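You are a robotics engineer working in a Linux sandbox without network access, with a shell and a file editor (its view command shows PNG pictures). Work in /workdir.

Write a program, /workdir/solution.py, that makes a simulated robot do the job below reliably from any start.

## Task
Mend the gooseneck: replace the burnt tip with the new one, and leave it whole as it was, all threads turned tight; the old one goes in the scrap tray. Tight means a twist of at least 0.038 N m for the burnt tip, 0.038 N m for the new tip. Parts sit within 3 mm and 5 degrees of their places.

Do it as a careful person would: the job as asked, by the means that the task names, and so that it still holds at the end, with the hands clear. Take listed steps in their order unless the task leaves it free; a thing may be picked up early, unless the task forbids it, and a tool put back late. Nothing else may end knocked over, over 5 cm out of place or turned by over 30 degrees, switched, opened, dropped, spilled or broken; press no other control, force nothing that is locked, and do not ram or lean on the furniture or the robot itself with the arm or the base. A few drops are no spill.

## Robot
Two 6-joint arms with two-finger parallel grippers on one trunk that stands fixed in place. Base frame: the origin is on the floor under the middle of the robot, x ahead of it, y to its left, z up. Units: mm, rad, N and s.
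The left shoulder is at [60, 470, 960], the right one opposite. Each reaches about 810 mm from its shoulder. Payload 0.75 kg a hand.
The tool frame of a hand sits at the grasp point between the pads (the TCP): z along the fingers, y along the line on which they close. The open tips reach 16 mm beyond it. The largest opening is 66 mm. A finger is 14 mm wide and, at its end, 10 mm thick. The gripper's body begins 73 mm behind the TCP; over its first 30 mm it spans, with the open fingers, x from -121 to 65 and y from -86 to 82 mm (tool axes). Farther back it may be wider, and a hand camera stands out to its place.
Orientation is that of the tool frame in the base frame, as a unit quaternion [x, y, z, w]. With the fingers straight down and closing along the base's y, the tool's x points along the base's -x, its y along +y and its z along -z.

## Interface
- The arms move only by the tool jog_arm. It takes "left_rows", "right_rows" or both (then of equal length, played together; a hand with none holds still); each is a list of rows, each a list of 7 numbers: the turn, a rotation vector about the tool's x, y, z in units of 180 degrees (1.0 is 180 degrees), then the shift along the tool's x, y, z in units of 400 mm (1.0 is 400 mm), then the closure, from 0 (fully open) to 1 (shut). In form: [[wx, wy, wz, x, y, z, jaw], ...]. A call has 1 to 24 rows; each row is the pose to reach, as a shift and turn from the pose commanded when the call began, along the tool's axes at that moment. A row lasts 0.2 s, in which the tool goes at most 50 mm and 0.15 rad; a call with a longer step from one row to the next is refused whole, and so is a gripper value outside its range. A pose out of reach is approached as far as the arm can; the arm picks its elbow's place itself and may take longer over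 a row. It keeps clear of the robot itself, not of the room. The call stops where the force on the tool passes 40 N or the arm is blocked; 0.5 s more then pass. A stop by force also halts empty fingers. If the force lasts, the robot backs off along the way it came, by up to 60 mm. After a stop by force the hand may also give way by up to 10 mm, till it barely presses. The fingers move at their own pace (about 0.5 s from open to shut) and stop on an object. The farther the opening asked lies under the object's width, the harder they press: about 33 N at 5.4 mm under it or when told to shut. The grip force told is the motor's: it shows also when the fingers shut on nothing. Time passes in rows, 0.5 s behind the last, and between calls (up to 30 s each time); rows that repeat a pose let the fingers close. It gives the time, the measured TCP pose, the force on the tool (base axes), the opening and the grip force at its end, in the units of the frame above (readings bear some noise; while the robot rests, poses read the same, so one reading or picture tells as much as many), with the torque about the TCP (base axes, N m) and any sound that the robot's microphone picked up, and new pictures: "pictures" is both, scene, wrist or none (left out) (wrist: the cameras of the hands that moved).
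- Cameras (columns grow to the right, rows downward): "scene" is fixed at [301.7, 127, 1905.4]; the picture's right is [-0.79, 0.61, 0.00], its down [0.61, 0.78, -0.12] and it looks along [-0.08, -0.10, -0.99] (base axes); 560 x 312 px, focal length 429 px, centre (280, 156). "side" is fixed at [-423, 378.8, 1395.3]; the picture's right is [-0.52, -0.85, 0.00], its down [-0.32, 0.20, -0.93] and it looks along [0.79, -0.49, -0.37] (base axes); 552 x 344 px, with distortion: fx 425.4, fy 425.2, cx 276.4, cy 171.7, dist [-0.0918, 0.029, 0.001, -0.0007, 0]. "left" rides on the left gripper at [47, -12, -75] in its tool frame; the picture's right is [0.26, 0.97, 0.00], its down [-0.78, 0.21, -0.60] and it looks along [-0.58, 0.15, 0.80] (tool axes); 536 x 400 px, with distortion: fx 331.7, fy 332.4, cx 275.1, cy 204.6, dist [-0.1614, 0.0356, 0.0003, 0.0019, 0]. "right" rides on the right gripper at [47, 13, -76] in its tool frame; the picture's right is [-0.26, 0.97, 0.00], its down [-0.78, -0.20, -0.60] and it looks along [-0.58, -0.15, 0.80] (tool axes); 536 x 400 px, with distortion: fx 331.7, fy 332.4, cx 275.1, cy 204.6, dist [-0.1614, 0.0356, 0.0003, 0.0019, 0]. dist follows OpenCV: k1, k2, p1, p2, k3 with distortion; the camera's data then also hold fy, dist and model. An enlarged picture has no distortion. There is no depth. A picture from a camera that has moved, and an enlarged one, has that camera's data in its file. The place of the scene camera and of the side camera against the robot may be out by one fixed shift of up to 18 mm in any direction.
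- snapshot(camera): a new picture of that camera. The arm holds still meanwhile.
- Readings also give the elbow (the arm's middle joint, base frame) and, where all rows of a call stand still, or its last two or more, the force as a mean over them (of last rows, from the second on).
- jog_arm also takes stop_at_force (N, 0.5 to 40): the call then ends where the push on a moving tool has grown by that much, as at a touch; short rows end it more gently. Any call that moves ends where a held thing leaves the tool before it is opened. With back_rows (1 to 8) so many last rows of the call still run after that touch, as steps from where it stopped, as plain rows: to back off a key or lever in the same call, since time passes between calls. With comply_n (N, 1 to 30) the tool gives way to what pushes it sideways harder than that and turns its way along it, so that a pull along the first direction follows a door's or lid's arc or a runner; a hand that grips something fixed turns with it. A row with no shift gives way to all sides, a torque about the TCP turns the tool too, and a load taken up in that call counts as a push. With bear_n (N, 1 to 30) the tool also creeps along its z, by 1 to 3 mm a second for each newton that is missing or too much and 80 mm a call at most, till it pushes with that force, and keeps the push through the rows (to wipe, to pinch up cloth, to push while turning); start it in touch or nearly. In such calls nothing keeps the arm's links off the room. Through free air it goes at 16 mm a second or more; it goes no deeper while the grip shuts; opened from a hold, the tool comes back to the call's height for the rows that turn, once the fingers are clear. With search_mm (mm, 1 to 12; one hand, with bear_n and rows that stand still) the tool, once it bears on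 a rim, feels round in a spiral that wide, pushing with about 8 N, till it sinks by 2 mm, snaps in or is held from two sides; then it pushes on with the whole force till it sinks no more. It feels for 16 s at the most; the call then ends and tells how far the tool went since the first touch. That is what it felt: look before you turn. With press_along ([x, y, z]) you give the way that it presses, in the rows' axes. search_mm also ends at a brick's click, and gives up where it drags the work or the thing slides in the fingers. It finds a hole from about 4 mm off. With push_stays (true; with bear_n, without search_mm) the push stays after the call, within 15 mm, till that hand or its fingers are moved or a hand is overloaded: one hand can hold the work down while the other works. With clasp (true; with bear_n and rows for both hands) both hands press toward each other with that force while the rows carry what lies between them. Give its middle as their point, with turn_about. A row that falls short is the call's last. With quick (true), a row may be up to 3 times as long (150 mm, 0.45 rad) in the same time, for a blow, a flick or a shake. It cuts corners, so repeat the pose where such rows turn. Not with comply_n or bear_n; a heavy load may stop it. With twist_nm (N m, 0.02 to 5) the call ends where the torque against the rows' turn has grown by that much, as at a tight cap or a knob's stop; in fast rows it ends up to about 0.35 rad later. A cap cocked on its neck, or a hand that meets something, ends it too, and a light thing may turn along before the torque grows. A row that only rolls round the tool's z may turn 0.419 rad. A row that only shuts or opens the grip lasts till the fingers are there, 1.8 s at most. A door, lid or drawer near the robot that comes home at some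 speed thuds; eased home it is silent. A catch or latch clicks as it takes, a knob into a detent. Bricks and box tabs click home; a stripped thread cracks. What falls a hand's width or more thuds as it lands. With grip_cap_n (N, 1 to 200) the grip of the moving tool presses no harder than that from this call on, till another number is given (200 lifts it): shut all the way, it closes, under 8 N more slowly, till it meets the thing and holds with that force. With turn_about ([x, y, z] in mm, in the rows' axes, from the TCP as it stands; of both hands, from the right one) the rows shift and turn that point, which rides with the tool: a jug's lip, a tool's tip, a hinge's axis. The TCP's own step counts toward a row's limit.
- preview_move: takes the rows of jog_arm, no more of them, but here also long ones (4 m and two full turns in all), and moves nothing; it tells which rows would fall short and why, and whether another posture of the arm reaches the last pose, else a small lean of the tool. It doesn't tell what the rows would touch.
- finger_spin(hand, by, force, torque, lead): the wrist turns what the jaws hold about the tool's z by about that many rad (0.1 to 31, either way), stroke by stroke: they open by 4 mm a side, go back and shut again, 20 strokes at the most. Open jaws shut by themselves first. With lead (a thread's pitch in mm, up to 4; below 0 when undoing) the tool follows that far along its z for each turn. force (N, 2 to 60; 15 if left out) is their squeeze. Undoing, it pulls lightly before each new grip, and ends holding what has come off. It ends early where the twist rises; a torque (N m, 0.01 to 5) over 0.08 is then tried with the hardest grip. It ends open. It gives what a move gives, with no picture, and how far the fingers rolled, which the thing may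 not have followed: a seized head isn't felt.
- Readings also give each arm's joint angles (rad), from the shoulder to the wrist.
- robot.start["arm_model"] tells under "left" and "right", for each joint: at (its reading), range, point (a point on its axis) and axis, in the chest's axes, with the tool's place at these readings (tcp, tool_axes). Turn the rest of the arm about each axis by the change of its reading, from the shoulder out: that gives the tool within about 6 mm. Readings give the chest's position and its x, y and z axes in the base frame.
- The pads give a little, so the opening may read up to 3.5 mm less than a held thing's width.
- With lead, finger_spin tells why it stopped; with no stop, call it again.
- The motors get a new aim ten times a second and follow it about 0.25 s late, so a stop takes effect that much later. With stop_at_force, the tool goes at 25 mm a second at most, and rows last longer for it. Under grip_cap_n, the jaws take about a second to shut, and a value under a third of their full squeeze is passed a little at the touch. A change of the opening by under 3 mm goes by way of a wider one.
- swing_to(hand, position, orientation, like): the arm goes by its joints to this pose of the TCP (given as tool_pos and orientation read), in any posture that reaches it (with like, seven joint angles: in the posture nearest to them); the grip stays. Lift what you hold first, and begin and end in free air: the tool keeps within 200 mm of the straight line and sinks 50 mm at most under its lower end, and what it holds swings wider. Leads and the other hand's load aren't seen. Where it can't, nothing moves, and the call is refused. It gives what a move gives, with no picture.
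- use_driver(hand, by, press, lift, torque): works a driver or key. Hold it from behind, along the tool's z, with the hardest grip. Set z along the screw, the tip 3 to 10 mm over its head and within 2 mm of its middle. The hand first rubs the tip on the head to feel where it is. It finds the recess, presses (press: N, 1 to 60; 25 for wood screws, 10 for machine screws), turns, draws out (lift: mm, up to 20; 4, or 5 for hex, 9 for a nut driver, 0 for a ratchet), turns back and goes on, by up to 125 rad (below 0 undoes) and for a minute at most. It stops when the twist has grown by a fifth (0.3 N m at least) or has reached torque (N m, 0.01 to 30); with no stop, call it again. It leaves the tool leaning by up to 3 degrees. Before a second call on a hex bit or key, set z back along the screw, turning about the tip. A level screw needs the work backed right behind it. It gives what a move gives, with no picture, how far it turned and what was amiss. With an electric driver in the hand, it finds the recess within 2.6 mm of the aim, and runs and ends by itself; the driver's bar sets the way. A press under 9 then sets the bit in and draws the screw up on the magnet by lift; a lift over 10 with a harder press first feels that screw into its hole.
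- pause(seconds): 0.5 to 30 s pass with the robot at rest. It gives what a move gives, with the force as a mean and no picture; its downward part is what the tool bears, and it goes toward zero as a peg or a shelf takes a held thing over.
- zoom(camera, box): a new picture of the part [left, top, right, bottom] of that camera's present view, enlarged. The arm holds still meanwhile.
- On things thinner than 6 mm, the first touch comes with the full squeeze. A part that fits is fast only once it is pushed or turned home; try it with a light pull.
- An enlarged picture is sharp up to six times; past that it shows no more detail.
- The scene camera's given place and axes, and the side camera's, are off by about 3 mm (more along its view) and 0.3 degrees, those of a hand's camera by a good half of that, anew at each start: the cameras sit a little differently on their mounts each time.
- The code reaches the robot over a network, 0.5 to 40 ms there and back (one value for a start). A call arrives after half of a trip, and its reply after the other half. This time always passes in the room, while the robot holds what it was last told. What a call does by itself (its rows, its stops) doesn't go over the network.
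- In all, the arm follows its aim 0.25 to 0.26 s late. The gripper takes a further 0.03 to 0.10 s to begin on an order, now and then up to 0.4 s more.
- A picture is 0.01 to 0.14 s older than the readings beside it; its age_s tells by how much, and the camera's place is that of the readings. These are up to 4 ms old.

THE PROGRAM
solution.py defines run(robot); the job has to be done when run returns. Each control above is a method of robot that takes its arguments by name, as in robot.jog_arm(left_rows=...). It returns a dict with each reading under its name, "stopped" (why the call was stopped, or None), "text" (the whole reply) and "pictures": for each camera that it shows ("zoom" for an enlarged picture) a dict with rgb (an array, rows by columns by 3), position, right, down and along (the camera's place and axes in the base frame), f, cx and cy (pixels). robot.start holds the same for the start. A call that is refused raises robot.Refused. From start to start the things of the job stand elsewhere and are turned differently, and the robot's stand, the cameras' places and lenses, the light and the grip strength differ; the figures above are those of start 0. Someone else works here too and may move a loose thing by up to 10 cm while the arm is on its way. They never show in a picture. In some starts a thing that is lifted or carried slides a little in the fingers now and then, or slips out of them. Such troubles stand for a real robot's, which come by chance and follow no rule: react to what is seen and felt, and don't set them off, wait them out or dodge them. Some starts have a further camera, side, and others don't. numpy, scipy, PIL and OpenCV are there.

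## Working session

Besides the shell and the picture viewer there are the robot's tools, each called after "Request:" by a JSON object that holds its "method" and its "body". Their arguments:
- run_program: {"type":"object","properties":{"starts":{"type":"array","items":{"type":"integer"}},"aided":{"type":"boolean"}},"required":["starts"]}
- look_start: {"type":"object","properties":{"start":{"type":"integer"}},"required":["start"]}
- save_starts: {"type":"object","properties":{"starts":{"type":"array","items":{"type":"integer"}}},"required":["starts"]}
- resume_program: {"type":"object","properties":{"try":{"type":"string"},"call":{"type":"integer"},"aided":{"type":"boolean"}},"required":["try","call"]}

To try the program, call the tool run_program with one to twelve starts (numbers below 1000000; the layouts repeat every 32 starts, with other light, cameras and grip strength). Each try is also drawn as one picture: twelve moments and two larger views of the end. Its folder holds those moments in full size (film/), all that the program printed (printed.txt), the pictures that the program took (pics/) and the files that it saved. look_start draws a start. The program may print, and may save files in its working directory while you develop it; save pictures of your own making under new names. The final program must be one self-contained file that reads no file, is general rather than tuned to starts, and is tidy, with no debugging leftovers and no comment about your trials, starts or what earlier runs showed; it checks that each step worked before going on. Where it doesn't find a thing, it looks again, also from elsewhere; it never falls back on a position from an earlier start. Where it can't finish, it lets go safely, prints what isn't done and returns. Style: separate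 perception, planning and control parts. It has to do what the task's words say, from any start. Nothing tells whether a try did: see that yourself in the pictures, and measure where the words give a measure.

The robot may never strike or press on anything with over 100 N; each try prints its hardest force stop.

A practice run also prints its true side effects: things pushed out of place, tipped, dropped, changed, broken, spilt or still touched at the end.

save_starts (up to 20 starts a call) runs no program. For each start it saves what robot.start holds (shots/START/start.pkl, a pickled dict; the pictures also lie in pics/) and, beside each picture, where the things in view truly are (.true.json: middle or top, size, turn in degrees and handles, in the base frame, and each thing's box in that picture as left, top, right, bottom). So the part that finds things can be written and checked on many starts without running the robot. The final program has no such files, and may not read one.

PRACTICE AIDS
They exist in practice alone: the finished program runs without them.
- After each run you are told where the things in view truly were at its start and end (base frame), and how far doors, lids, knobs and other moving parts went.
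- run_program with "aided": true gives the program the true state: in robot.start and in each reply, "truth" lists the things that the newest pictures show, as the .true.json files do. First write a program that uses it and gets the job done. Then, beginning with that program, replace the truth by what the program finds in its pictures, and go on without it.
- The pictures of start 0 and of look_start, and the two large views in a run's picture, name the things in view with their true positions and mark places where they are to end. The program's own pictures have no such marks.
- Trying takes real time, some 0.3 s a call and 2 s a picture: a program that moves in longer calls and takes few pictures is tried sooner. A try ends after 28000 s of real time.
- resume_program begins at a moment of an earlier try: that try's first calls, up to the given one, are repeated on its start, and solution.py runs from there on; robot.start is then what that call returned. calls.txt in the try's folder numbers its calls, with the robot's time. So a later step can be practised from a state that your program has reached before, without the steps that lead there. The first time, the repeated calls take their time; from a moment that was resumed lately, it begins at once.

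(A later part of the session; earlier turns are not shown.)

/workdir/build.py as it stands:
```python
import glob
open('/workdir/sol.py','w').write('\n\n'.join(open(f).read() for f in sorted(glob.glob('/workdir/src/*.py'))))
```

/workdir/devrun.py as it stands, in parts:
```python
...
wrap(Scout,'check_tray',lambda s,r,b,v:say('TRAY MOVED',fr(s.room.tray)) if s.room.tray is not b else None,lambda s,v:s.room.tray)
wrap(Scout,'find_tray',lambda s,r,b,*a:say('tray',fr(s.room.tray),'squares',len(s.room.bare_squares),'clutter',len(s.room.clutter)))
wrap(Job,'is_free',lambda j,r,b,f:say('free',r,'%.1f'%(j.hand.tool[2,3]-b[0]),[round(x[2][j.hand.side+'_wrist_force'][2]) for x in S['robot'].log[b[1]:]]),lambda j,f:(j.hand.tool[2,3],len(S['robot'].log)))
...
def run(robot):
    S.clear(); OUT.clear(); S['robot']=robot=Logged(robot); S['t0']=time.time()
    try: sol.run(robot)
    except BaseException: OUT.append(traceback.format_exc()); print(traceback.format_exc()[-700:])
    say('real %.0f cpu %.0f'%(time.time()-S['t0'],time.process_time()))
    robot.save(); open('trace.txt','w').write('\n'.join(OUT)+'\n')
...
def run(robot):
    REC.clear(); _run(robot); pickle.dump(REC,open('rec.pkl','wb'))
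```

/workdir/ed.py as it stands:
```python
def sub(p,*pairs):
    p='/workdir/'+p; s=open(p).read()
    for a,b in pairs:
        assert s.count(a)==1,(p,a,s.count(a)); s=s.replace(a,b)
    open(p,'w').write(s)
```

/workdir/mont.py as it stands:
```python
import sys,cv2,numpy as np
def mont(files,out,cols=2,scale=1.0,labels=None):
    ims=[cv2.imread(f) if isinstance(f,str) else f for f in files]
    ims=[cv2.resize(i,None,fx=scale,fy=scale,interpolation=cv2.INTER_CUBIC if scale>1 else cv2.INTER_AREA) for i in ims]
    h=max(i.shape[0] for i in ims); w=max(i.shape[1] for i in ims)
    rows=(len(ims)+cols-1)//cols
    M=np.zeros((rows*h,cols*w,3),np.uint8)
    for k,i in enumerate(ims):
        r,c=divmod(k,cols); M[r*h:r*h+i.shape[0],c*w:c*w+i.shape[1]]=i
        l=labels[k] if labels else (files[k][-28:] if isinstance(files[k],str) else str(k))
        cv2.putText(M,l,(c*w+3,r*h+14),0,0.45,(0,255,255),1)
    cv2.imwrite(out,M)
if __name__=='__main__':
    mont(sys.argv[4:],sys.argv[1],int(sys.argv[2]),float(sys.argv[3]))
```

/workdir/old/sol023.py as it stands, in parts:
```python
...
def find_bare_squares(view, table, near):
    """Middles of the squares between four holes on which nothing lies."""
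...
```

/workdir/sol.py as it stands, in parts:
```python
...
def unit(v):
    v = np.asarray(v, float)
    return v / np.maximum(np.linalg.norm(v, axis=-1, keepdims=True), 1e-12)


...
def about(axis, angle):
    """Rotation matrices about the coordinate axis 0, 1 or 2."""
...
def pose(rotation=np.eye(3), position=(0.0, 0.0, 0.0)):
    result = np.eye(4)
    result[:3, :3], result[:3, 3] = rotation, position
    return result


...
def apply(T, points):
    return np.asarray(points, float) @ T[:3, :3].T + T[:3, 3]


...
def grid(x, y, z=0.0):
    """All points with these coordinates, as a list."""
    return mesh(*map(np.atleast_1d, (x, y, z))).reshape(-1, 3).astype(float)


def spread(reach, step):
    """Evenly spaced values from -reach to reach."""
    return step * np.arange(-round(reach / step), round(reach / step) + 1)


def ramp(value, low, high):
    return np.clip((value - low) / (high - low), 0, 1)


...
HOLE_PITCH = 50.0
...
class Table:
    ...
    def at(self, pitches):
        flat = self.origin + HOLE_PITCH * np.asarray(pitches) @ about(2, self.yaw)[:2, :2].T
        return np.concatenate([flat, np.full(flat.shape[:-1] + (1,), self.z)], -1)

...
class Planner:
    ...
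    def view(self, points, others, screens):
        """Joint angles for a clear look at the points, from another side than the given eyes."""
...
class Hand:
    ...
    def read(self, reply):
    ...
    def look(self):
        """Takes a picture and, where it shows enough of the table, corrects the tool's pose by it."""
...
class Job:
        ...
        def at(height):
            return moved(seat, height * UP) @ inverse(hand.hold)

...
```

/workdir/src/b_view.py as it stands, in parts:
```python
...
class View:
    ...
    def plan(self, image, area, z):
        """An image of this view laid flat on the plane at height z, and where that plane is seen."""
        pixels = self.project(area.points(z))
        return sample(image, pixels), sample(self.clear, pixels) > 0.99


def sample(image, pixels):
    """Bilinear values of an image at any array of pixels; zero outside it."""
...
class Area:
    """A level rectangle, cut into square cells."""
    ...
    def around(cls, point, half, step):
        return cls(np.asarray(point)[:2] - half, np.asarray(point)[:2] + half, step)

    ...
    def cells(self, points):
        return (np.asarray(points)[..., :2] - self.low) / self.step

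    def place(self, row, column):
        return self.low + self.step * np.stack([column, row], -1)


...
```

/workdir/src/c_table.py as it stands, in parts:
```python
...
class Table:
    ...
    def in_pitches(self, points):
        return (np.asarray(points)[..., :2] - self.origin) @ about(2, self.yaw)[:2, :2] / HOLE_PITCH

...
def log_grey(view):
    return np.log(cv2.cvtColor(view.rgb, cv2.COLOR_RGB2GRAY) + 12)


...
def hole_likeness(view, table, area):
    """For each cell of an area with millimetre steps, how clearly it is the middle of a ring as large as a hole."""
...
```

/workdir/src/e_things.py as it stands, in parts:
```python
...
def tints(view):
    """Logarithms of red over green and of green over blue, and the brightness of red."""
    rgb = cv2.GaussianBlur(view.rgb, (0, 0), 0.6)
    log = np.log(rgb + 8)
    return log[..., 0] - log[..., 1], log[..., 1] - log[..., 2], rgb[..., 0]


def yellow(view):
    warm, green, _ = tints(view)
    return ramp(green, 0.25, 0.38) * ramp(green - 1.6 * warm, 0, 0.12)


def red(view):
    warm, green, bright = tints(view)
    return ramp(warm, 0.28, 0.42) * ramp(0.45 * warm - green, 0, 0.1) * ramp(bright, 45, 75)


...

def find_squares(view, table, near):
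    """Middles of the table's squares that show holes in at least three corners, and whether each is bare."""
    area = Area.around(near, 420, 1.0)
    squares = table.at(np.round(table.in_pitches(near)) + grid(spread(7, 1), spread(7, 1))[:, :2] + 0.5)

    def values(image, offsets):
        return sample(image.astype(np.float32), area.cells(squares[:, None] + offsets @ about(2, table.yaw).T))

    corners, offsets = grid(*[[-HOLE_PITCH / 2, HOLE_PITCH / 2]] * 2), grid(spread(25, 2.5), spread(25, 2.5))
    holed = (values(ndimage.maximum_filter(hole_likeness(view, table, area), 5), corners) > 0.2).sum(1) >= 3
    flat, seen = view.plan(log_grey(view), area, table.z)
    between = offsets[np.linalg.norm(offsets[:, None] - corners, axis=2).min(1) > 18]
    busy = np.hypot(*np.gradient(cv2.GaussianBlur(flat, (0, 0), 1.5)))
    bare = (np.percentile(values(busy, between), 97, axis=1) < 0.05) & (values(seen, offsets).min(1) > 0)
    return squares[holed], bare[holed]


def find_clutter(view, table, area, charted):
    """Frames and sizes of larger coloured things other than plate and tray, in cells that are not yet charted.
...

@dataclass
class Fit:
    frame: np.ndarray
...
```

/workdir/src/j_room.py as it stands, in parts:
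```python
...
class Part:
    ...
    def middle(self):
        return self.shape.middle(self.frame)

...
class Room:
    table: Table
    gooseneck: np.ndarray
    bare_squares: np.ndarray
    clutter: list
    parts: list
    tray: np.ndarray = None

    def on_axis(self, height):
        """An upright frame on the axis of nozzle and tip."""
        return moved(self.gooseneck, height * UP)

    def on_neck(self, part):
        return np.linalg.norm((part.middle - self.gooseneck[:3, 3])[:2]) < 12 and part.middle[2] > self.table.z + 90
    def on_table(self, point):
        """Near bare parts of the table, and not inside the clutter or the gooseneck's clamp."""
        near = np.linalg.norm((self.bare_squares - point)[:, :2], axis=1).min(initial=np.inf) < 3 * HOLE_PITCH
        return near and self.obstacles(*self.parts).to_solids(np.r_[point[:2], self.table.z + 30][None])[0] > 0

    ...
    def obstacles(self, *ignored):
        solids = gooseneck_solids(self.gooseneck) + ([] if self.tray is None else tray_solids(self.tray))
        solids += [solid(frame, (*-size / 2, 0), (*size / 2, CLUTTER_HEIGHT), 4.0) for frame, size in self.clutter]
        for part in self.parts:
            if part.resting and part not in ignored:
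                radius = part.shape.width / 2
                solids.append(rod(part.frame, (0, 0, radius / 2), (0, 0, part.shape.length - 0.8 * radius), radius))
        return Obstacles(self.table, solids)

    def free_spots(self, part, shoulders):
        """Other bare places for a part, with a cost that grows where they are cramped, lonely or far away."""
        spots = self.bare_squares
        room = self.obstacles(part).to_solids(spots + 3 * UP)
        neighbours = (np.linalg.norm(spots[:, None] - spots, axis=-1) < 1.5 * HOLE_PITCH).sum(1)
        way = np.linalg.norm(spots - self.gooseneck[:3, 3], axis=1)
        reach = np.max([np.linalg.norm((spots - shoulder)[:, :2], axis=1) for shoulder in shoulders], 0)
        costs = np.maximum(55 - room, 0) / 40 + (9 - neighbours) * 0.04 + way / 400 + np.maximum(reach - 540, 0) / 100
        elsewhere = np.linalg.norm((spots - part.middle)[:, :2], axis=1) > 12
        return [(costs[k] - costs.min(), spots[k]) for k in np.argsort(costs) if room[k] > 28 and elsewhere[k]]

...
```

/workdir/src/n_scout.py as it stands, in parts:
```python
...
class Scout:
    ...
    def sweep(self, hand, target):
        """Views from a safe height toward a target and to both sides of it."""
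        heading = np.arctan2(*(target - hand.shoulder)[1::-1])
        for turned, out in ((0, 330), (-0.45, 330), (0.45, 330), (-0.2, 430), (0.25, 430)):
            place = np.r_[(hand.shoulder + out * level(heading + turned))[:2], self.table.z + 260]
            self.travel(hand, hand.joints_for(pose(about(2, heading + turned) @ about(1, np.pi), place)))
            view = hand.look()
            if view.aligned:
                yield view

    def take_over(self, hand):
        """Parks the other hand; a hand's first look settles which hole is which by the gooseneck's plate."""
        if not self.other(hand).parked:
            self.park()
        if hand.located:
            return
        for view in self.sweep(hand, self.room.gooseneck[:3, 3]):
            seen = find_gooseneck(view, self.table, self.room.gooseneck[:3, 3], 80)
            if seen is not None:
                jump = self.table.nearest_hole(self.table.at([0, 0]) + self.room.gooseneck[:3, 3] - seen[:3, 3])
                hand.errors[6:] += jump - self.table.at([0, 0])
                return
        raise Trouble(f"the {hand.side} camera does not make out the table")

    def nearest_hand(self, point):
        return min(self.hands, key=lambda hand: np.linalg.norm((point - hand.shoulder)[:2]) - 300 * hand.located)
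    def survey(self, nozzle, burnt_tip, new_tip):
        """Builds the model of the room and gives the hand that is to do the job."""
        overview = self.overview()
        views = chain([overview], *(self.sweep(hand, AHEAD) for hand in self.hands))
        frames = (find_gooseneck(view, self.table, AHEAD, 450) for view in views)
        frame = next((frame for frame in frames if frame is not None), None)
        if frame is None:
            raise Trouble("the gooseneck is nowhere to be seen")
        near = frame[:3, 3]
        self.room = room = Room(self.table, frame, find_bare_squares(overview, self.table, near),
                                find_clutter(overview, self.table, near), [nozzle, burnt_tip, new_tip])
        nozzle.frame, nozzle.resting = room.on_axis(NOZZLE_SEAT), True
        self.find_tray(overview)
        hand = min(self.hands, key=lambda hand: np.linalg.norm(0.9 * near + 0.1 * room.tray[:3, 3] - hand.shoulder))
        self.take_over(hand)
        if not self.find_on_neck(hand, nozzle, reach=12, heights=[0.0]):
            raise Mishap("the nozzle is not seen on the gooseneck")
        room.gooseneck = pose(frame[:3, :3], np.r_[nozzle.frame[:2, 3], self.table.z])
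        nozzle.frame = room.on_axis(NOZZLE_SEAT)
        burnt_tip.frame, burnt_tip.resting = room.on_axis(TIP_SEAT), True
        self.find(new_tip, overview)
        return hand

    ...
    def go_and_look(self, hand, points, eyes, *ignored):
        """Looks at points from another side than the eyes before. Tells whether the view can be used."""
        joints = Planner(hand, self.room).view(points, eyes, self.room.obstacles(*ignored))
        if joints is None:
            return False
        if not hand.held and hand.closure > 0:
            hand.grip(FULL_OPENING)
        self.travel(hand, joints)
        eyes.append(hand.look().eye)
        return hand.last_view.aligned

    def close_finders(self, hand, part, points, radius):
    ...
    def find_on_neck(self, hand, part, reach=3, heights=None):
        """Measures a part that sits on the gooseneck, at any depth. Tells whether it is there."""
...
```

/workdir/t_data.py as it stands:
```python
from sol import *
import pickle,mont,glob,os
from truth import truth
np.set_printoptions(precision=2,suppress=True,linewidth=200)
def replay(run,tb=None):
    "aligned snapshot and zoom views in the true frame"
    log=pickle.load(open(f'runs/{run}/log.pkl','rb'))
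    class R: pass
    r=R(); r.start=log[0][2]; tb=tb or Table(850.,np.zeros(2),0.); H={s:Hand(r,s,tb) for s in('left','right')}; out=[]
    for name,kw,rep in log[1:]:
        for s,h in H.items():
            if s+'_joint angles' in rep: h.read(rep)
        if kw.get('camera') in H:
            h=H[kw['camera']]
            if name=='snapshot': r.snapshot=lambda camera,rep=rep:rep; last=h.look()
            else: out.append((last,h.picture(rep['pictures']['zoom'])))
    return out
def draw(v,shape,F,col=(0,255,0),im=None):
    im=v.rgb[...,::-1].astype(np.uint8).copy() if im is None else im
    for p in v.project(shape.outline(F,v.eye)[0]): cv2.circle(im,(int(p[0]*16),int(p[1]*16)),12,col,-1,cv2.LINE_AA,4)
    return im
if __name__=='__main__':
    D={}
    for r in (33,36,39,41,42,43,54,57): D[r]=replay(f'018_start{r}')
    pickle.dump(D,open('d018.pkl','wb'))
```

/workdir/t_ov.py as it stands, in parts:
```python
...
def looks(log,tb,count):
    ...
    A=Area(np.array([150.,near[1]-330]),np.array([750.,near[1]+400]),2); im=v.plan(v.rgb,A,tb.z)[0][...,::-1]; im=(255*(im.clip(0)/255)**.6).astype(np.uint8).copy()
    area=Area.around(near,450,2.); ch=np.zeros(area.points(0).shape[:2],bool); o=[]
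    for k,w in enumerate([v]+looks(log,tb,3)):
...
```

```bash
cd /workdir && python3 build.py && python3 t_ov.py 023_start133 023_start135 023_start157 023_start130 023_start140 023_start139 023_start159 023_start129 && python3 mont.py v/a.png 4 1 v/o133.png v/o135.png v/o157.png v/o130.png v/o140.png v/o139.png v/o159.png v/o129.png
```

```text
023_start133 71/33/1 46/4/1 43/7/0 30/8/0 0.4s
023_start135 90/48/1 37/7/0 37/5/0 24/6/0 0.5s
023_start157 69/34/1 33/12/0 29/8/0 16/3/0 0.4s
023_start130 43/19/0 43/10/2 44/14/0 28/9/0 0.5s
023_start140 92/40/1 37/9/0 23/3/0 35/8/0 0.5s
023_start139 44/18/0 44/10/3 43/17/0 34/7/0 0.4s
023_start159 32/13/0 48/12/1 46/14/0 21/7/0 0.4s
023_start129 52/23/0 34/6/1 38/5/0 27/7/0 0.5s
```

View /workdir/v/a.png

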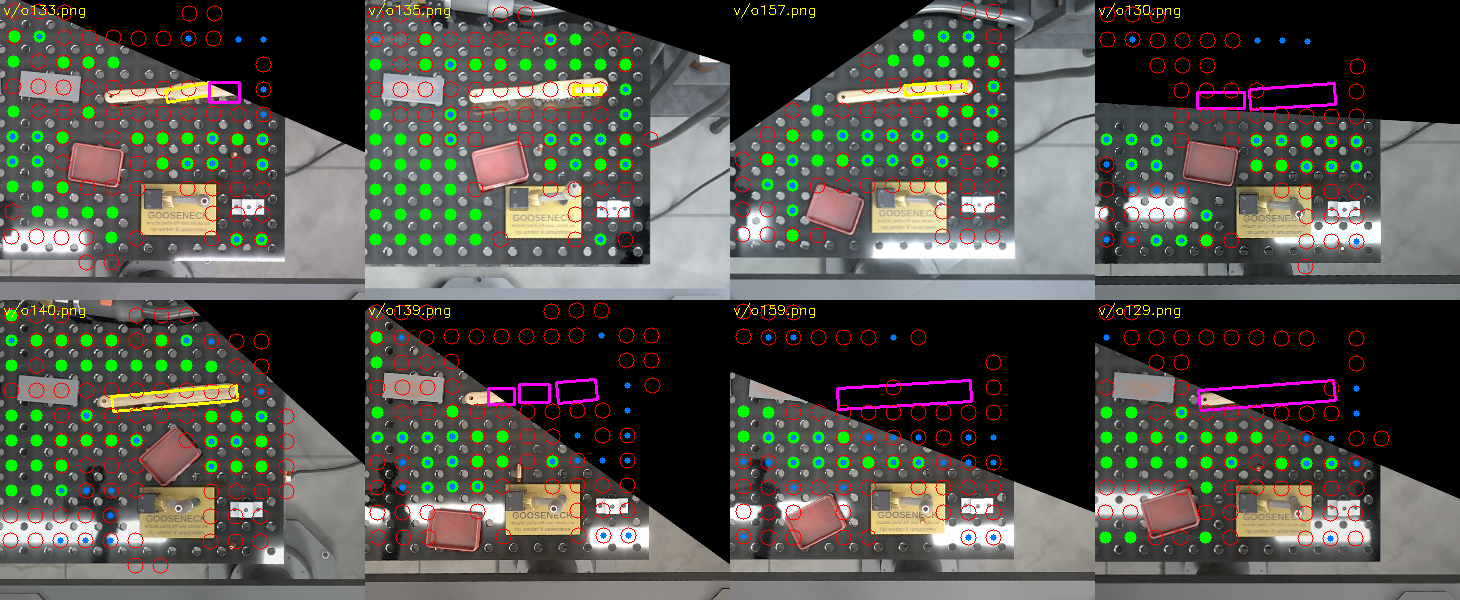

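```bash
cd /workdir && cat src/b_view.py && python3 - <<'E'
import re
s=open('src/e_things.py').read()
a=s.index('def find_squares'); b=s.index('@dataclass\nclass Fit')
new='''class Chart:
    """What the views so far show of the table round the gooseneck: bare squares between holes, and clutter."""

    def __init__(self, table, middle):
        self.table, self.middle = table, middle
        self.squares = table.at(np.round(table.in_pitches(middle)) + grid(spread(7, 1), spread(7, 1))[:, :2] + 0.5)
        self.bare = np.zeros(len(self.squares), bool)
        self.area = Area.around(middle, 450, 2.0)
        self.charted = np.linalg.norm(self.area.points(middle[2]) - middle, axis=-1) < 130
        self.clutter = []              # frames and sizes of boxes

    @property
    def bare_squares(self):
        return self.squares[self.bare]

    def add_squares(self, view):
        """Notes the squares that show holes in at least three corners and nothing between them."""
        table, area = self.table, Area.around(self.middle, 420, 1.0)

        def values(image, offsets):
            points = self.squares[:, None] + offsets @ about(2, table.yaw).T
            return sample(image.astype(np.float32), area.cells(points))

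        corners, offsets = grid(*[[-HOLE_PITCH / 2, HOLE_PITCH / 2]] * 2), grid(spread(25, 2.5), spread(25, 2.5))
        between = offsets[np.linalg.norm(offsets[:, None] - corners, axis=2).min(1) > 18]
        holes = (values(ndimage.maximum_filter(hole_likeness(view, table, area), 5), corners) > 0.2).sum(1)
        flat, seen = view.plan(log_grey(view), area, table.z)
        busy = np.percentile(values(np.hypot(*np.gradient(cv2.GaussianBlur(flat, (0, 0), 1.5))), between), 97, axis=1)
        self.bare |= (holes >= 3) & (busy < 0.05) & (values(seen, offsets).min(1) > 0)

    def add_clutter(self, view):
        """Notes larger coloured things other than plate and tray, where no earlier view has shown the table well."""
        area, height = self.area, self.table.z + 30
        warm, green, bright = tints(view)
        image = ramp(np.hypot(warm, green), 0.15, 0.25) * ramp(bright, 90, 130) * (1 - yellow(view)) * (1 - red(view))
        flat, seen = view.plan(image, area, height)
        seen &= unit(area.points(height) - view.eye)[..., 2] < -0.5
        patches = ndimage.binary_opening((flat > 0.5) & seen, np.ones((7, 7))) & ~self.charted
        washed_out = ndimage.binary_opening(view.plan(bright, area, height)[0] > 240, np.ones((5, 5)))
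        self.charted |= ndimage.binary_erosion(seen & ~washed_out, iterations=8)
        for outline in cv2.findContours(patches.astype(np.uint8), cv2.RETR_EXTERNAL, cv2.CHAIN_APPROX_SIMPLE)[0]:
            if cv2.contourArea(outline) > 200:
                (column, row), size, angle = cv2.minAreaRect(outline)
                frame = pose(about(2, np.radians(angle)), np.r_[area.place(row, column), self.table.z])
                self.clutter.append((frame, area.step * np.array(size)))


'''
open('src/e_things.py','w').write(s[:a]+new+s[b:])
from ed import sub
sub('src/j_room.py',('''    bare_squares: np.ndarray
    clutter: list
''','''    chart: Chart
'''),
('''        """Near bare parts of the table, and not inside the clutter or the gooseneck's clamp."""
        near = np.linalg.norm((self.bare_squares - point)[:, :2], axis=1).min(initial=np.inf) < 3 * HOLE_PITCH
''','''        """Near the gooseneck or bare parts of the table, and not inside the clutter or the gooseneck's clamp."""
        marks = np.r_[self.chart.bare_squares, [self.gooseneck[:3, 3]]]
        near = np.linalg.norm((marks - point)[:, :2], axis=1).min() < 3.5 * HOLE_PITCH
'''),
('for frame, size in self.clutter]','for frame, size in self.chart.clutter]'),
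('spots = self.bare_squares','spots = self.chart.bare_squares'))
sub('src/n_scout.py',('''        self.room = room = Room(self.table, frame, find_bare_squares(overview, self.table, near),
                                find_clutter(overview, self.table, near), [nozzle, burnt_tip, new_tip])
''','''        self.room = room = Room(self.table, frame, Chart(self.table, near), [nozzle, burnt_tip, new_tip])
        room.chart.add_squares(overview)
        room.chart.add_clutter(overview)
'''),
('''        self.take_over(hand)
        if not self.find_on_neck(hand, nozzle, reach=12''','''        self.take_over(hand)
        room.chart.add_clutter(hand.last_view)
        if not self.find_on_neck(hand, nozzle, reach=12'''),
('''                hand.errors[6:] += jump - self.table.at([0, 0])
                return
''','''                hand.errors[6:] += jump - self.table.at([0, 0])
                view.T = hand.tool @ hand.mount
                self.room.chart.add_squares(view)
                return
'''),
('''        eyes.append(hand.look().eye)
        return hand.last_view.aligned
''','''        view = hand.look()
        eyes.append(view.eye)
        if view.aligned:
            self.room.chart.add_squares(view)
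        return view.aligned
'''))
sub('devrun.py',("len(s.room.bare_squares),'clutter',len(s.room.clutter)","len(s.room.chart.bare_squares),'clutter',len(s.room.chart.clutter)"))
s=open('t_ov.py').read()
a=s.index("    area=Area.around(near,450"); 
s=s[:a]+'''    ch=Chart(tb,near); o=[]
    for k,w in enumerate([v]+looks(log,tb,3)):
        t0=time.time(); b0=ch.bare.copy(); n0=len(ch.clutter); ch.add_squares(w)
        if k<2: ch.add_clutter(w)
        o.append('%d/%d'%(ch.bare.sum(),len(ch.clutter)))
        for p in A.cells(ch.squares[ch.bare&~b0]): cv2.circle(im,(int(p[0]),int(p[1])),6 if k==0 else 4,(0,255,0) if k==0 else (255,120,0),-1)
        for T,size in ch.clutter[n0:]: cv2.polylines(im,[A.cells(apply(T,np.c_[np.array([[1,1],[1,-1],[-1,-1],[-1,1]])*size/2,np.zeros(4)])).astype(np.int32)],True,(0,255,255) if k==0 else (255,0,255),2)
    cv2.imwrite(f'v/o{run.split("start")[1]}.png',np.rot90(im[::-1],1)); print(run,*o,'%.1fs'%(time.time()-t0))
'''
open('t_ov.py','w').write(s)
E
python3 build.py && python3 t_ov.py $(cd runs; ls -d 022_* 023_*) && python3 mont.py v/a.png 6 0.75 $(for r in runs/022_* runs/023_*; do echo v/o${r##*start}.png; done); grep -n "real_squares\|bare_squares\|Room(" t_*.py
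```

```text
# ======================================================================================================
# Perception: pictures
# ======================================================================================================

class View:
    """A picture with its lens and its pose; for a hand camera also where its fingers hide the room."""

    def __init__(self, picture, T=None):
        self.rgb = np.ascontiguousarray(picture["rgb"]).astype(np.float32)
        self.size = np.array(self.rgb.shape[1::-1])
        self.focal = np.array([picture["f"], picture.get("fy", picture["f"])])
        self.centre = np.array([picture["cx"], picture["cy"]]) - 0.5
        self.dist = np.array(picture.get("dist", np.zeros(5)), float)
        axes = Rotation.from_matrix(np.c_[picture["right"], picture["down"], picture["along"]]).as_matrix()
        self.T = pose(axes, picture["position"]) if T is None else T
        self.clear = np.ones(self.rgb.shape[:2], np.float32)

    @property
    def eye(self):
        return self.T[:3, 3]

    def scale(self, point):
        """Pixels per millimetre at a point."""
        return self.focal[0] / max((point - self.eye) @ self.T[:3, 2], 1.0)

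    def project(self, points, T=None):
        T = self.T if T is None else T
        local = (np.asarray(points, float) - T[:3, 3]) @ T[:3, :3]
        depth = np.maximum(local[..., 2], 1e-3)
        x, y = local[..., 0] / depth, local[..., 1] / depth
        r = np.minimum(x * x + y * y, 2.0)
        k1, k2, p1, p2, _ = self.dist
        k = 1 + k1 * r + k2 * r * r
        bent = [x * k + 2 * p1 * x * y + p2 * (r + 2 * x * x), y * k + p1 * (r + 2 * y * y) + 2 * p2 * x * y]
        return np.stack(bent, -1) * self.focal + self.centre

    def rays(self, pixels):
        matrix = np.array([[self.focal[0], 0, self.centre[0]], [0, self.focal[1], self.centre[1]], [0, 0, 1]])
        flat = cv2.undistortPointsIter(np.asarray(pixels, float).reshape(-1, 1, 2), matrix, self.dist,
                                       None, None, (3, 30, 1e-9)).reshape(-1, 2)
        return np.c_[flat, np.ones(len(flat))] @ self.T[:3, :3].T

    def on_plane(self, pixels, z):
        rays = self.rays(pixels)
        return self.eye + rays * ((z - self.eye[2]) / rays[:, 2])[:, None]

    def hide(self, points, margin=3):
        """Marks the outline of a convex body as hiding the room."""
        pixels = self.project(points[(points - self.eye) @ self.T[:3, 2] > 8])
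        outline = cv2.convexHull(np.clip(pixels, -5000, 5000).astype(np.int32))
        cv2.fillConvexPoly(self.clear, outline, 0)
        cv2.polylines(self.clear, [outline], True, 0, 2 * margin)

    def shows(self, points):
        return sample(self.clear, self.project(points)) > 0.99

    def plan(self, image, area, z):
        """An image of this view laid flat on the plane at height z, and where that plane is seen."""
        pixels = self.project(area.points(z))
        return sample(image, pixels), sample(self.clear, pixels) > 0.99


def sample(image, pixels):
    """Bilinear values of an image at any array of pixels; zero outside it."""
    flat = np.clip(pixels.reshape(-1, 2), -9, 30000).astype(np.float32)
    padded = np.zeros((-(-max(len(flat), 1) // 1024) * 1024, 2), np.float32)
    padded[:len(flat)] = flat
    values = cv2.remap(image, padded.reshape(-1, 1024, 2), None, cv2.INTER_LINEAR)
    return values.reshape(len(padded), *image.shape[2:])[:len(flat)].reshape(*pixels.shape[:-1], *image.shape[2:])


@dataclass
class Area:
    """A level rectangle, cut into square cells."""
    low: np.ndarray
    high: np.ndarray
    step: float

    @classmethod
    def around(cls, point, half, step):
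        return cls(np.asarray(point)[:2] - half, np.asarray(point)[:2] + half, step)

    def points(self, z):
        flat = mesh(*(np.arange(a, b, self.step) for a, b in zip(self.low, self.high)))
        return np.dstack([flat, np.full(flat.shape[:2], z)])

    def cells(self, points):
        return (np.asarray(points)[..., :2] - self.low) / self.step

    def place(self, row, column):
        return self.low + self.step * np.stack([column, row], -1)


def peaks(score, spacing, least):
    """Rows and columns of the local maxima of an image, the best first."""
    rows, columns = np.nonzero((score == ndimage.maximum_filter(score, int(spacing))) & (score > least))
    order = np.argsort(-score[rows, columns])
    return rows[order], columns[order]
022_start100 34/1 36/1 36/1 38/1 0.4s
022_start102 30/1 32/1 34/1 38/1 0.3s
022_start104 23/1 29/1 29/1 29/1 0.3s
022_start106 44/1 44/1 47/1 47/1 0.3s
022_start107 21/1 26/1 28/1 33/1 0.3s
022_start112 26/2 29/4 31/4 36/4 0.4s
022_start113 31/1 34/1 34/1 37/1 0.3s
022_start117 40/3 42/3 42/3 42/3 0.3s
022_start118 31/1 36/1 36/1 38/1 0.3s
022_start121 31/1 33/3 33/3 37/3 0.3s
022_start125 30/1 35/2 35/2 38/2 0.4s
022_start96 29/1 34/2 37/2 38/2 0.3s
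023_start129 23/0 27/1 27/1 30/1 0.3s
023_start130 19/0 23/2 27/2 30/2 0.4s
023_start131 20/0 23/1 25/1 28/1 0.3s
023_start133 33/1 34/2 34/2 38/2 0.3s
023_start135 48/1 49/3 49/3 49/3 0.3s
023_start137 37/1 46/1 47/1 50/1 0.4s
023_start139 18/0 21/3 28/3 31/3 0.3s
023_start140 40/1 45/1 45/1 48/1 0.3s
023_start144 49/1 49/2 49/2 49/2 0.3s
023_start157 34/1 34/2 34/2 34/2 0.3s
023_start158 31/1 37/2 38/2 40/2 0.4s
023_start159 13/0 19/1 26/1 31/1 0.3s
t_chain.py:18:def real_squares(j,i):
t_chain.py:21:    sq=find_bare_squares(v,tb,g[:3,3])+d
t_chain.py:25:    j=setup(i); real_squares(j,i); room=j.room; G=room.gooseneck[:3,3]
t_chain.py:26:    room.bare_squares=room.bare_squares[room.obstacles().to_solids(room.bare_squares+2*UP)>22]
t_fit.py:20:    for b in find_bare_squares(v,tb,G[:3,3]): cv2.circle(im,tuple(v.project(b).astype(int)),5,(0,255,0),-1)
t_plan.py:16:    room=Room(tb,G,sq,[(pose(about(2,.09),G[:3,3]+[210,50,0]),np.array([30,266.]))],[j.nozzle,j.burnt_tip,j.new_tip])
t_plan.py:18:    room.bare_squares=sq[room.obstacles().to_solids(sq+2*UP)>22]
```

View /workdir/v/a.png

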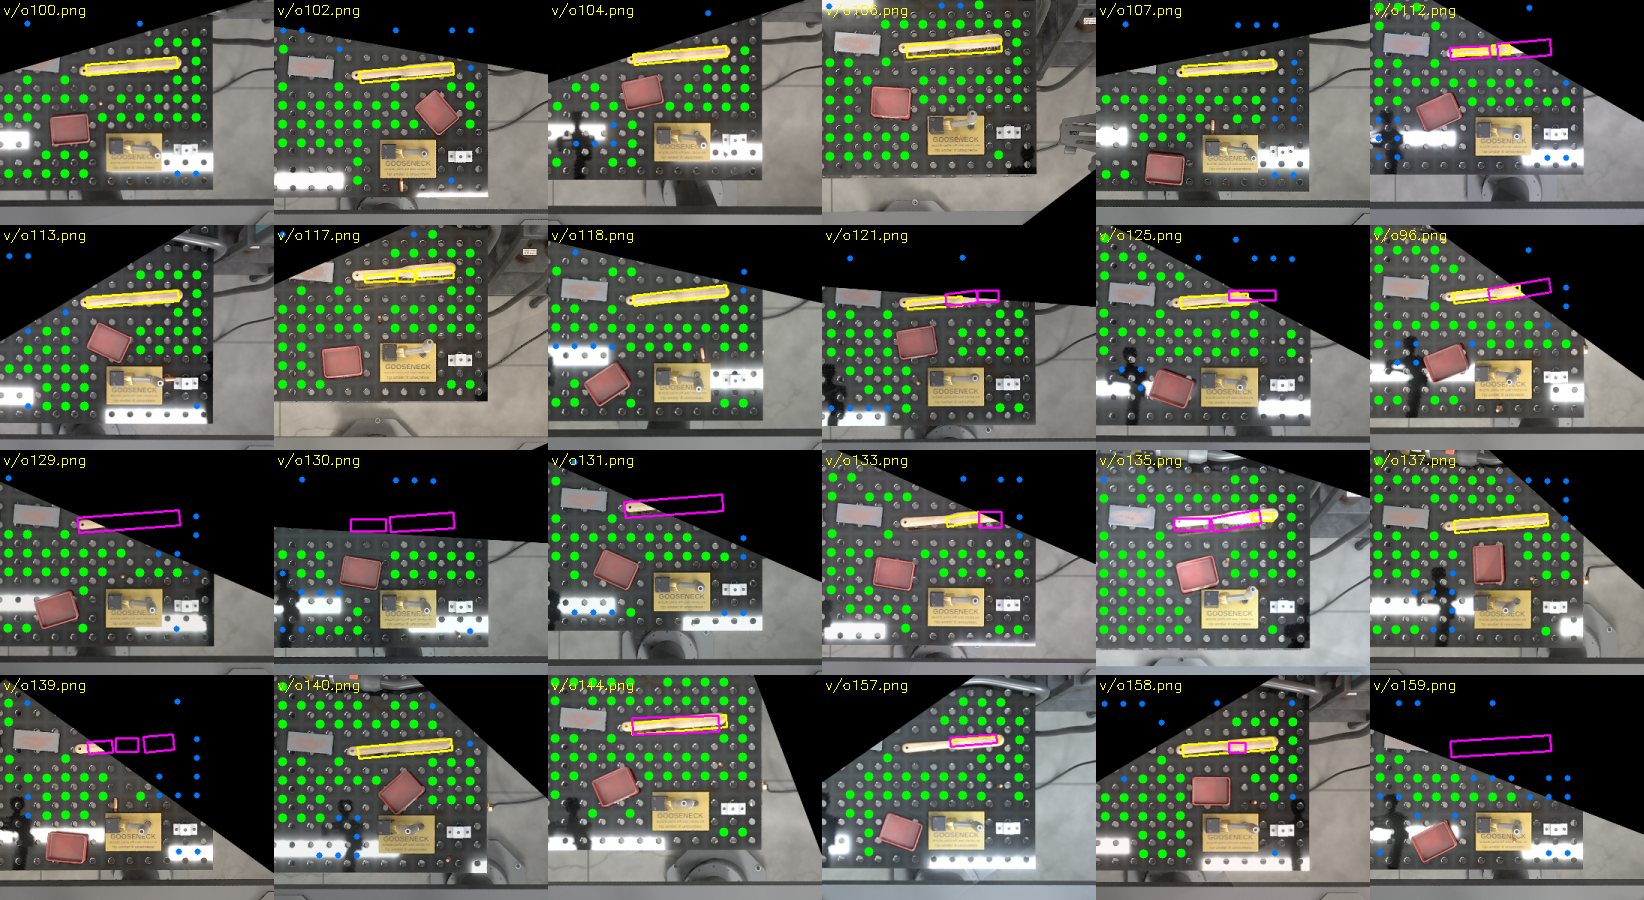

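```bash
cd /workdir && cat solution.py && cp sol.py old/sol024.py && cat t_plan.py t_chain.py t_stuck.py
```

```text
import sys; sys.path.insert(0,'/workdir')
from devrun import run
from t_data import *
import sys,time
class R: pass
def setup(i):
    r=R(); r.start=pickle.load(open(f'shots/{i}/start.pkl','rb')); t=truth(i); tb=Table(850.,np.zeros(2),0.)
    sc=Scout.__new__(Scout); sc.hands=[]
    for s in('left','right'):
        h=Hand.__new__(Hand); h.side=s; h.kin=Kinematics(r.start,s); h.errors=np.zeros(9); h.reading=PARKED; h.opening=66; h.located=True; h.held=None
        h.mount=inverse(h.kin.forward(h.kin.angles(r.start[s+'_joint angles'])))@View(r.start['pictures'][s]).T; sc.hands.append(h)
    G=pose(position=np.r_[t['push-on nozzle']['centre'][:2],850]); j=Job.__new__(Job)
    j.nozzle=Part("nozzle",NOZZLE,steel,NOZZLE_SEAT,30.,moved(G,92*UP),True); j.burnt_tip=Part("b",TIP,soot,TIP_SEAT,21.,moved(G,118*UP),True)
    c=np.array(t['new tip']['centre']); ax={6:level(0.3),11:level(0),22:level(.14),17:unit([0,-1,.13])}.get(i,UP)
    if i==6: ax=level(float(os.environ.get('A6',0)))
    j.new_tip=Part("n",TIP,copper,TIP_SEAT,21.,axis_frame(c-18.15*ax,ax),True)
    sq=grid(np.arange(275,520,50),np.arange(G[1,3]-125,400,50),850)
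    room=Room(tb,G,sq,[(pose(about(2,.09),G[:3,3]+[210,50,0]),np.array([30,266.]))],[j.nozzle,j.burnt_tip,j.new_tip])
    if 'scrap tray' in t: room.tray=pose(about(2,np.radians(t['scrap tray']['yaw'])),np.r_[t['scrap tray']['centre'][:2],850])
    room.bare_squares=sq[room.obstacles().to_solids(sq+2*UP)>22]
    j.new_tip.frame=room.bedded(j.new_tip,j.new_tip.frame)
    sc.room=j.room=room; j.scout=sc; j.hand=sc.nearest_hand(G[:3,3]); j.handler=Handler(sc); return j
def desc(s): return 'NONE' if not s else 'c%.1f l%.0f r%.1f'%(s.cost,180-np.degrees(lean_of(s.tool)),s.joints[5])
if __name__=='__main__':
  for i in map(int,sys.argv[1:]) if sys.argv[1:] else range(32):
    j=setup(i); h=j.hand; room=j.room; N=j.nozzle; T=j.new_tip; t0=time.time(); o=[i,h.side[0]]
    st=lambda h,p:partial(j.handler.standing(p,j.hand),h)
    g=Planner(h,room,N,j.burnt_tip).grasp(N,st(h,N)); hold=inverse(g.tool)@N.frame; p=st(h,N)(hold); N.frame=p.tool@hold
    o+=['noz',desc(g),'spot',(N.frame[:2,3]-room.gooseneck[:2,3]).astype(int),'screw l%.1f'%(180-np.degrees(lean_of(j.screwing_stop(0).tool)))]
    room.parts=[N,T]; hp=[x for x in j.scout.hands if x is not h][0]
    use=lambda hold: hold[2,2]<-np.cos(.07) and j.screwing_stop(0)
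    la=lambda h2:partial(j.handler.lying(T,h),h2)
    for nm,hh,goal in (('use',h,use),('stand',h,st(h,T)),('hstand',hp,st(hp,T)),('lay',h,la(h)),('hlay',hp,la(hp))):
        g=Planner(hh,room,T).grasp(T,goal)
        if g: o+=['tip',nm,desc(g),'->',desc(goal(inverse(g.tool)@T.frame))]; break
    else: o+=['TIP FAILS']
    print(*o,'%.1fs'%(time.time()-t0),flush=True)
"random placements: follows the chain of grasps and put-downs to the use"
from t_plan import *
def chain_of(j,P,use,worker=None):
    w=worker or j.hand; e=j.errand(w,P,use); o=[]
    for k in range(6):
        try: h,s=e.next_grasp()
        except Trouble: return o+['STUCK']
        hold=inverse(s.tool)@P.frame
        if h is w and use(h,hold): return o+['use']
        h.hold=hold; u=e.way_down(h); p=u(h,hold)
        if not p: return o+['NOPLACE']
        o.append('%s:%s l%.0f/%.0f'%(h.side[0],u.__name__,180-np.degrees(lean_of(s.tool)),180-np.degrees(lean_of(p.tool))))
        P.frame=moved(j.room.bedded(P,p.tool@hold),np.r_[np.random.normal(0,1.5,2),0])
    return o+['LOOP']
def tipuse(j):
    def use(hand,hold): return hold[2,2]<-np.cos(.07) and abs(TIP.middle(hold)[0])<2 and 21<hold[2,3]<36 and j.screwing_stop(-ROLL)
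    return use
def real_squares(j,i):
    st=pickle.load(open(f'shots/{i}/start.pkl','rb')); v=View(st['pictures']['scene']); tb=find_table(v,AHEAD); g=find_gooseneck(v,tb,AHEAD,450)
    d=j.room.gooseneck[:3,3]-g[:3,3]; d[:2]=tb.nearest_hole(g[:3,3])[:2]*-1+j.room.gooseneck[:2,3]
    sq=find_bare_squares(v,tb,g[:3,3])+d
    if j.room.tray is None: j.room.tray=moved(find_tray(v,tb,AHEAD,600),d)
    return sq
def prep(i):
    j=setup(i); real_squares(j,i); room=j.room; G=room.gooseneck[:3,3]
    room.bare_squares=room.bare_squares[room.obstacles().to_solids(room.bare_squares+2*UP)>22]
    j.hand=h=min(j.scout.hands,key=lambda hand: np.linalg.norm(0.9*G+0.1*room.tray[:3,3]-hand.shoulder)); N=j.nozzle
    e=j.errand(h,N,j.onto_neck); g=Planner(h,room,N,j.burnt_tip).grasp(N,partial(e.stand,h)); hold=inverse(g.tool)@N.frame; N.frame=e.stand(h,hold).tool@hold
    return j
if __name__=='__main__':
  for i in map(int,sys.argv[1:]) if sys.argv[1:] else range(32):
    t0=time.time(); j=prep(i); room=j.room; h=j.hand; B=j.burnt_tip; B.resting=False; o=[i,h.side[0],(j.nozzle.frame[:2,3]-room.gooseneck[:2,3]).astype(int)]
    use=lambda hand,hold: Planner(hand,room,B).place(B,hold,room.tray_places()); hold=pose(about(1,np.pi),24*UP)
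    if not use(h,hold):
        hp=j.scout.other(h); p=j.errand(hp,B,use).stand(h,hold); B.frame=p.tool@hold; o+=['handover',(B.frame[:2,3]-room.gooseneck[:2,3]).astype(int),chain_of(j,B,use,hp)]
    print(*o,chain_of(j,j.new_tip,tipuse(j)),'%.1fs'%(time.time()-t0),flush=True)
from t_chain import *
rng=np.random.default_rng(int(sys.argv[1])); which=sys.argv[2]; N=int(sys.argv[3]); res=[]
def scene(rng,which):
    i=rng.integers(32); j=prep(i); room=j.room; h=j.hand; G=room.gooseneck[:3,3]
    P=j.nozzle if which=='n' else j.new_tip
    if which=='n': j.new_tip.resting=False
    ob=room.obstacles(P); r=P.shape.width/2
    def fr(c,a):
        return axis_frame(c-P.shape.length/2*level(a),level(a))
    def ok(F): return ob.to_solids(P.shape.surface(F)).min()>0
    while True:
        c=np.r_[G[:2]+rng.normal(0,60,2)+[40,0],850+r+.05]; c[2]=ob.ground(c+[0,0,30])+r+.2; a=rng.uniform(0,6.28)
        if ok(fr(c,a)) and c[2]<850+r+9 and c[0]>235: break
    hit=False
    for k in range(int(rng.uniform(0,150))):
        if not ok(fr(c+level(a+1.57),a)): hit=True; break
        if c[0]<235 or ob.ground(c+level(a+1.57))<c[2]-r-1: break
        c=c+level(a+1.57)
    P.frame=fr(c,a)
    return i,j,P,'%d %s %s a%.0f %s %s'%(i,h.side[0],(c-G).round(),np.degrees(a),'hit' if hit else '','tray' if room.in_tray(P) else '')
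for n in range(N):
    i,j,P,txt=scene(rng,which); t0=time.time(); F=P.frame
    o=chain_of(j,P,j.onto_neck if which=='n' else tipuse(j))
    if o[-1]!='use' or len(o)>3: print(txt,o,'%.0fs'%(time.time()-t0),flush=True)
    if o[-1]=='STUCK': P.frame=F; pickle.dump((j,P,txt),open(f'/tmp/stuck_{which}{n}.pkl','wb'))
    res.append(o[-1])
print({k:res.count(k) for k in set(res)})
```

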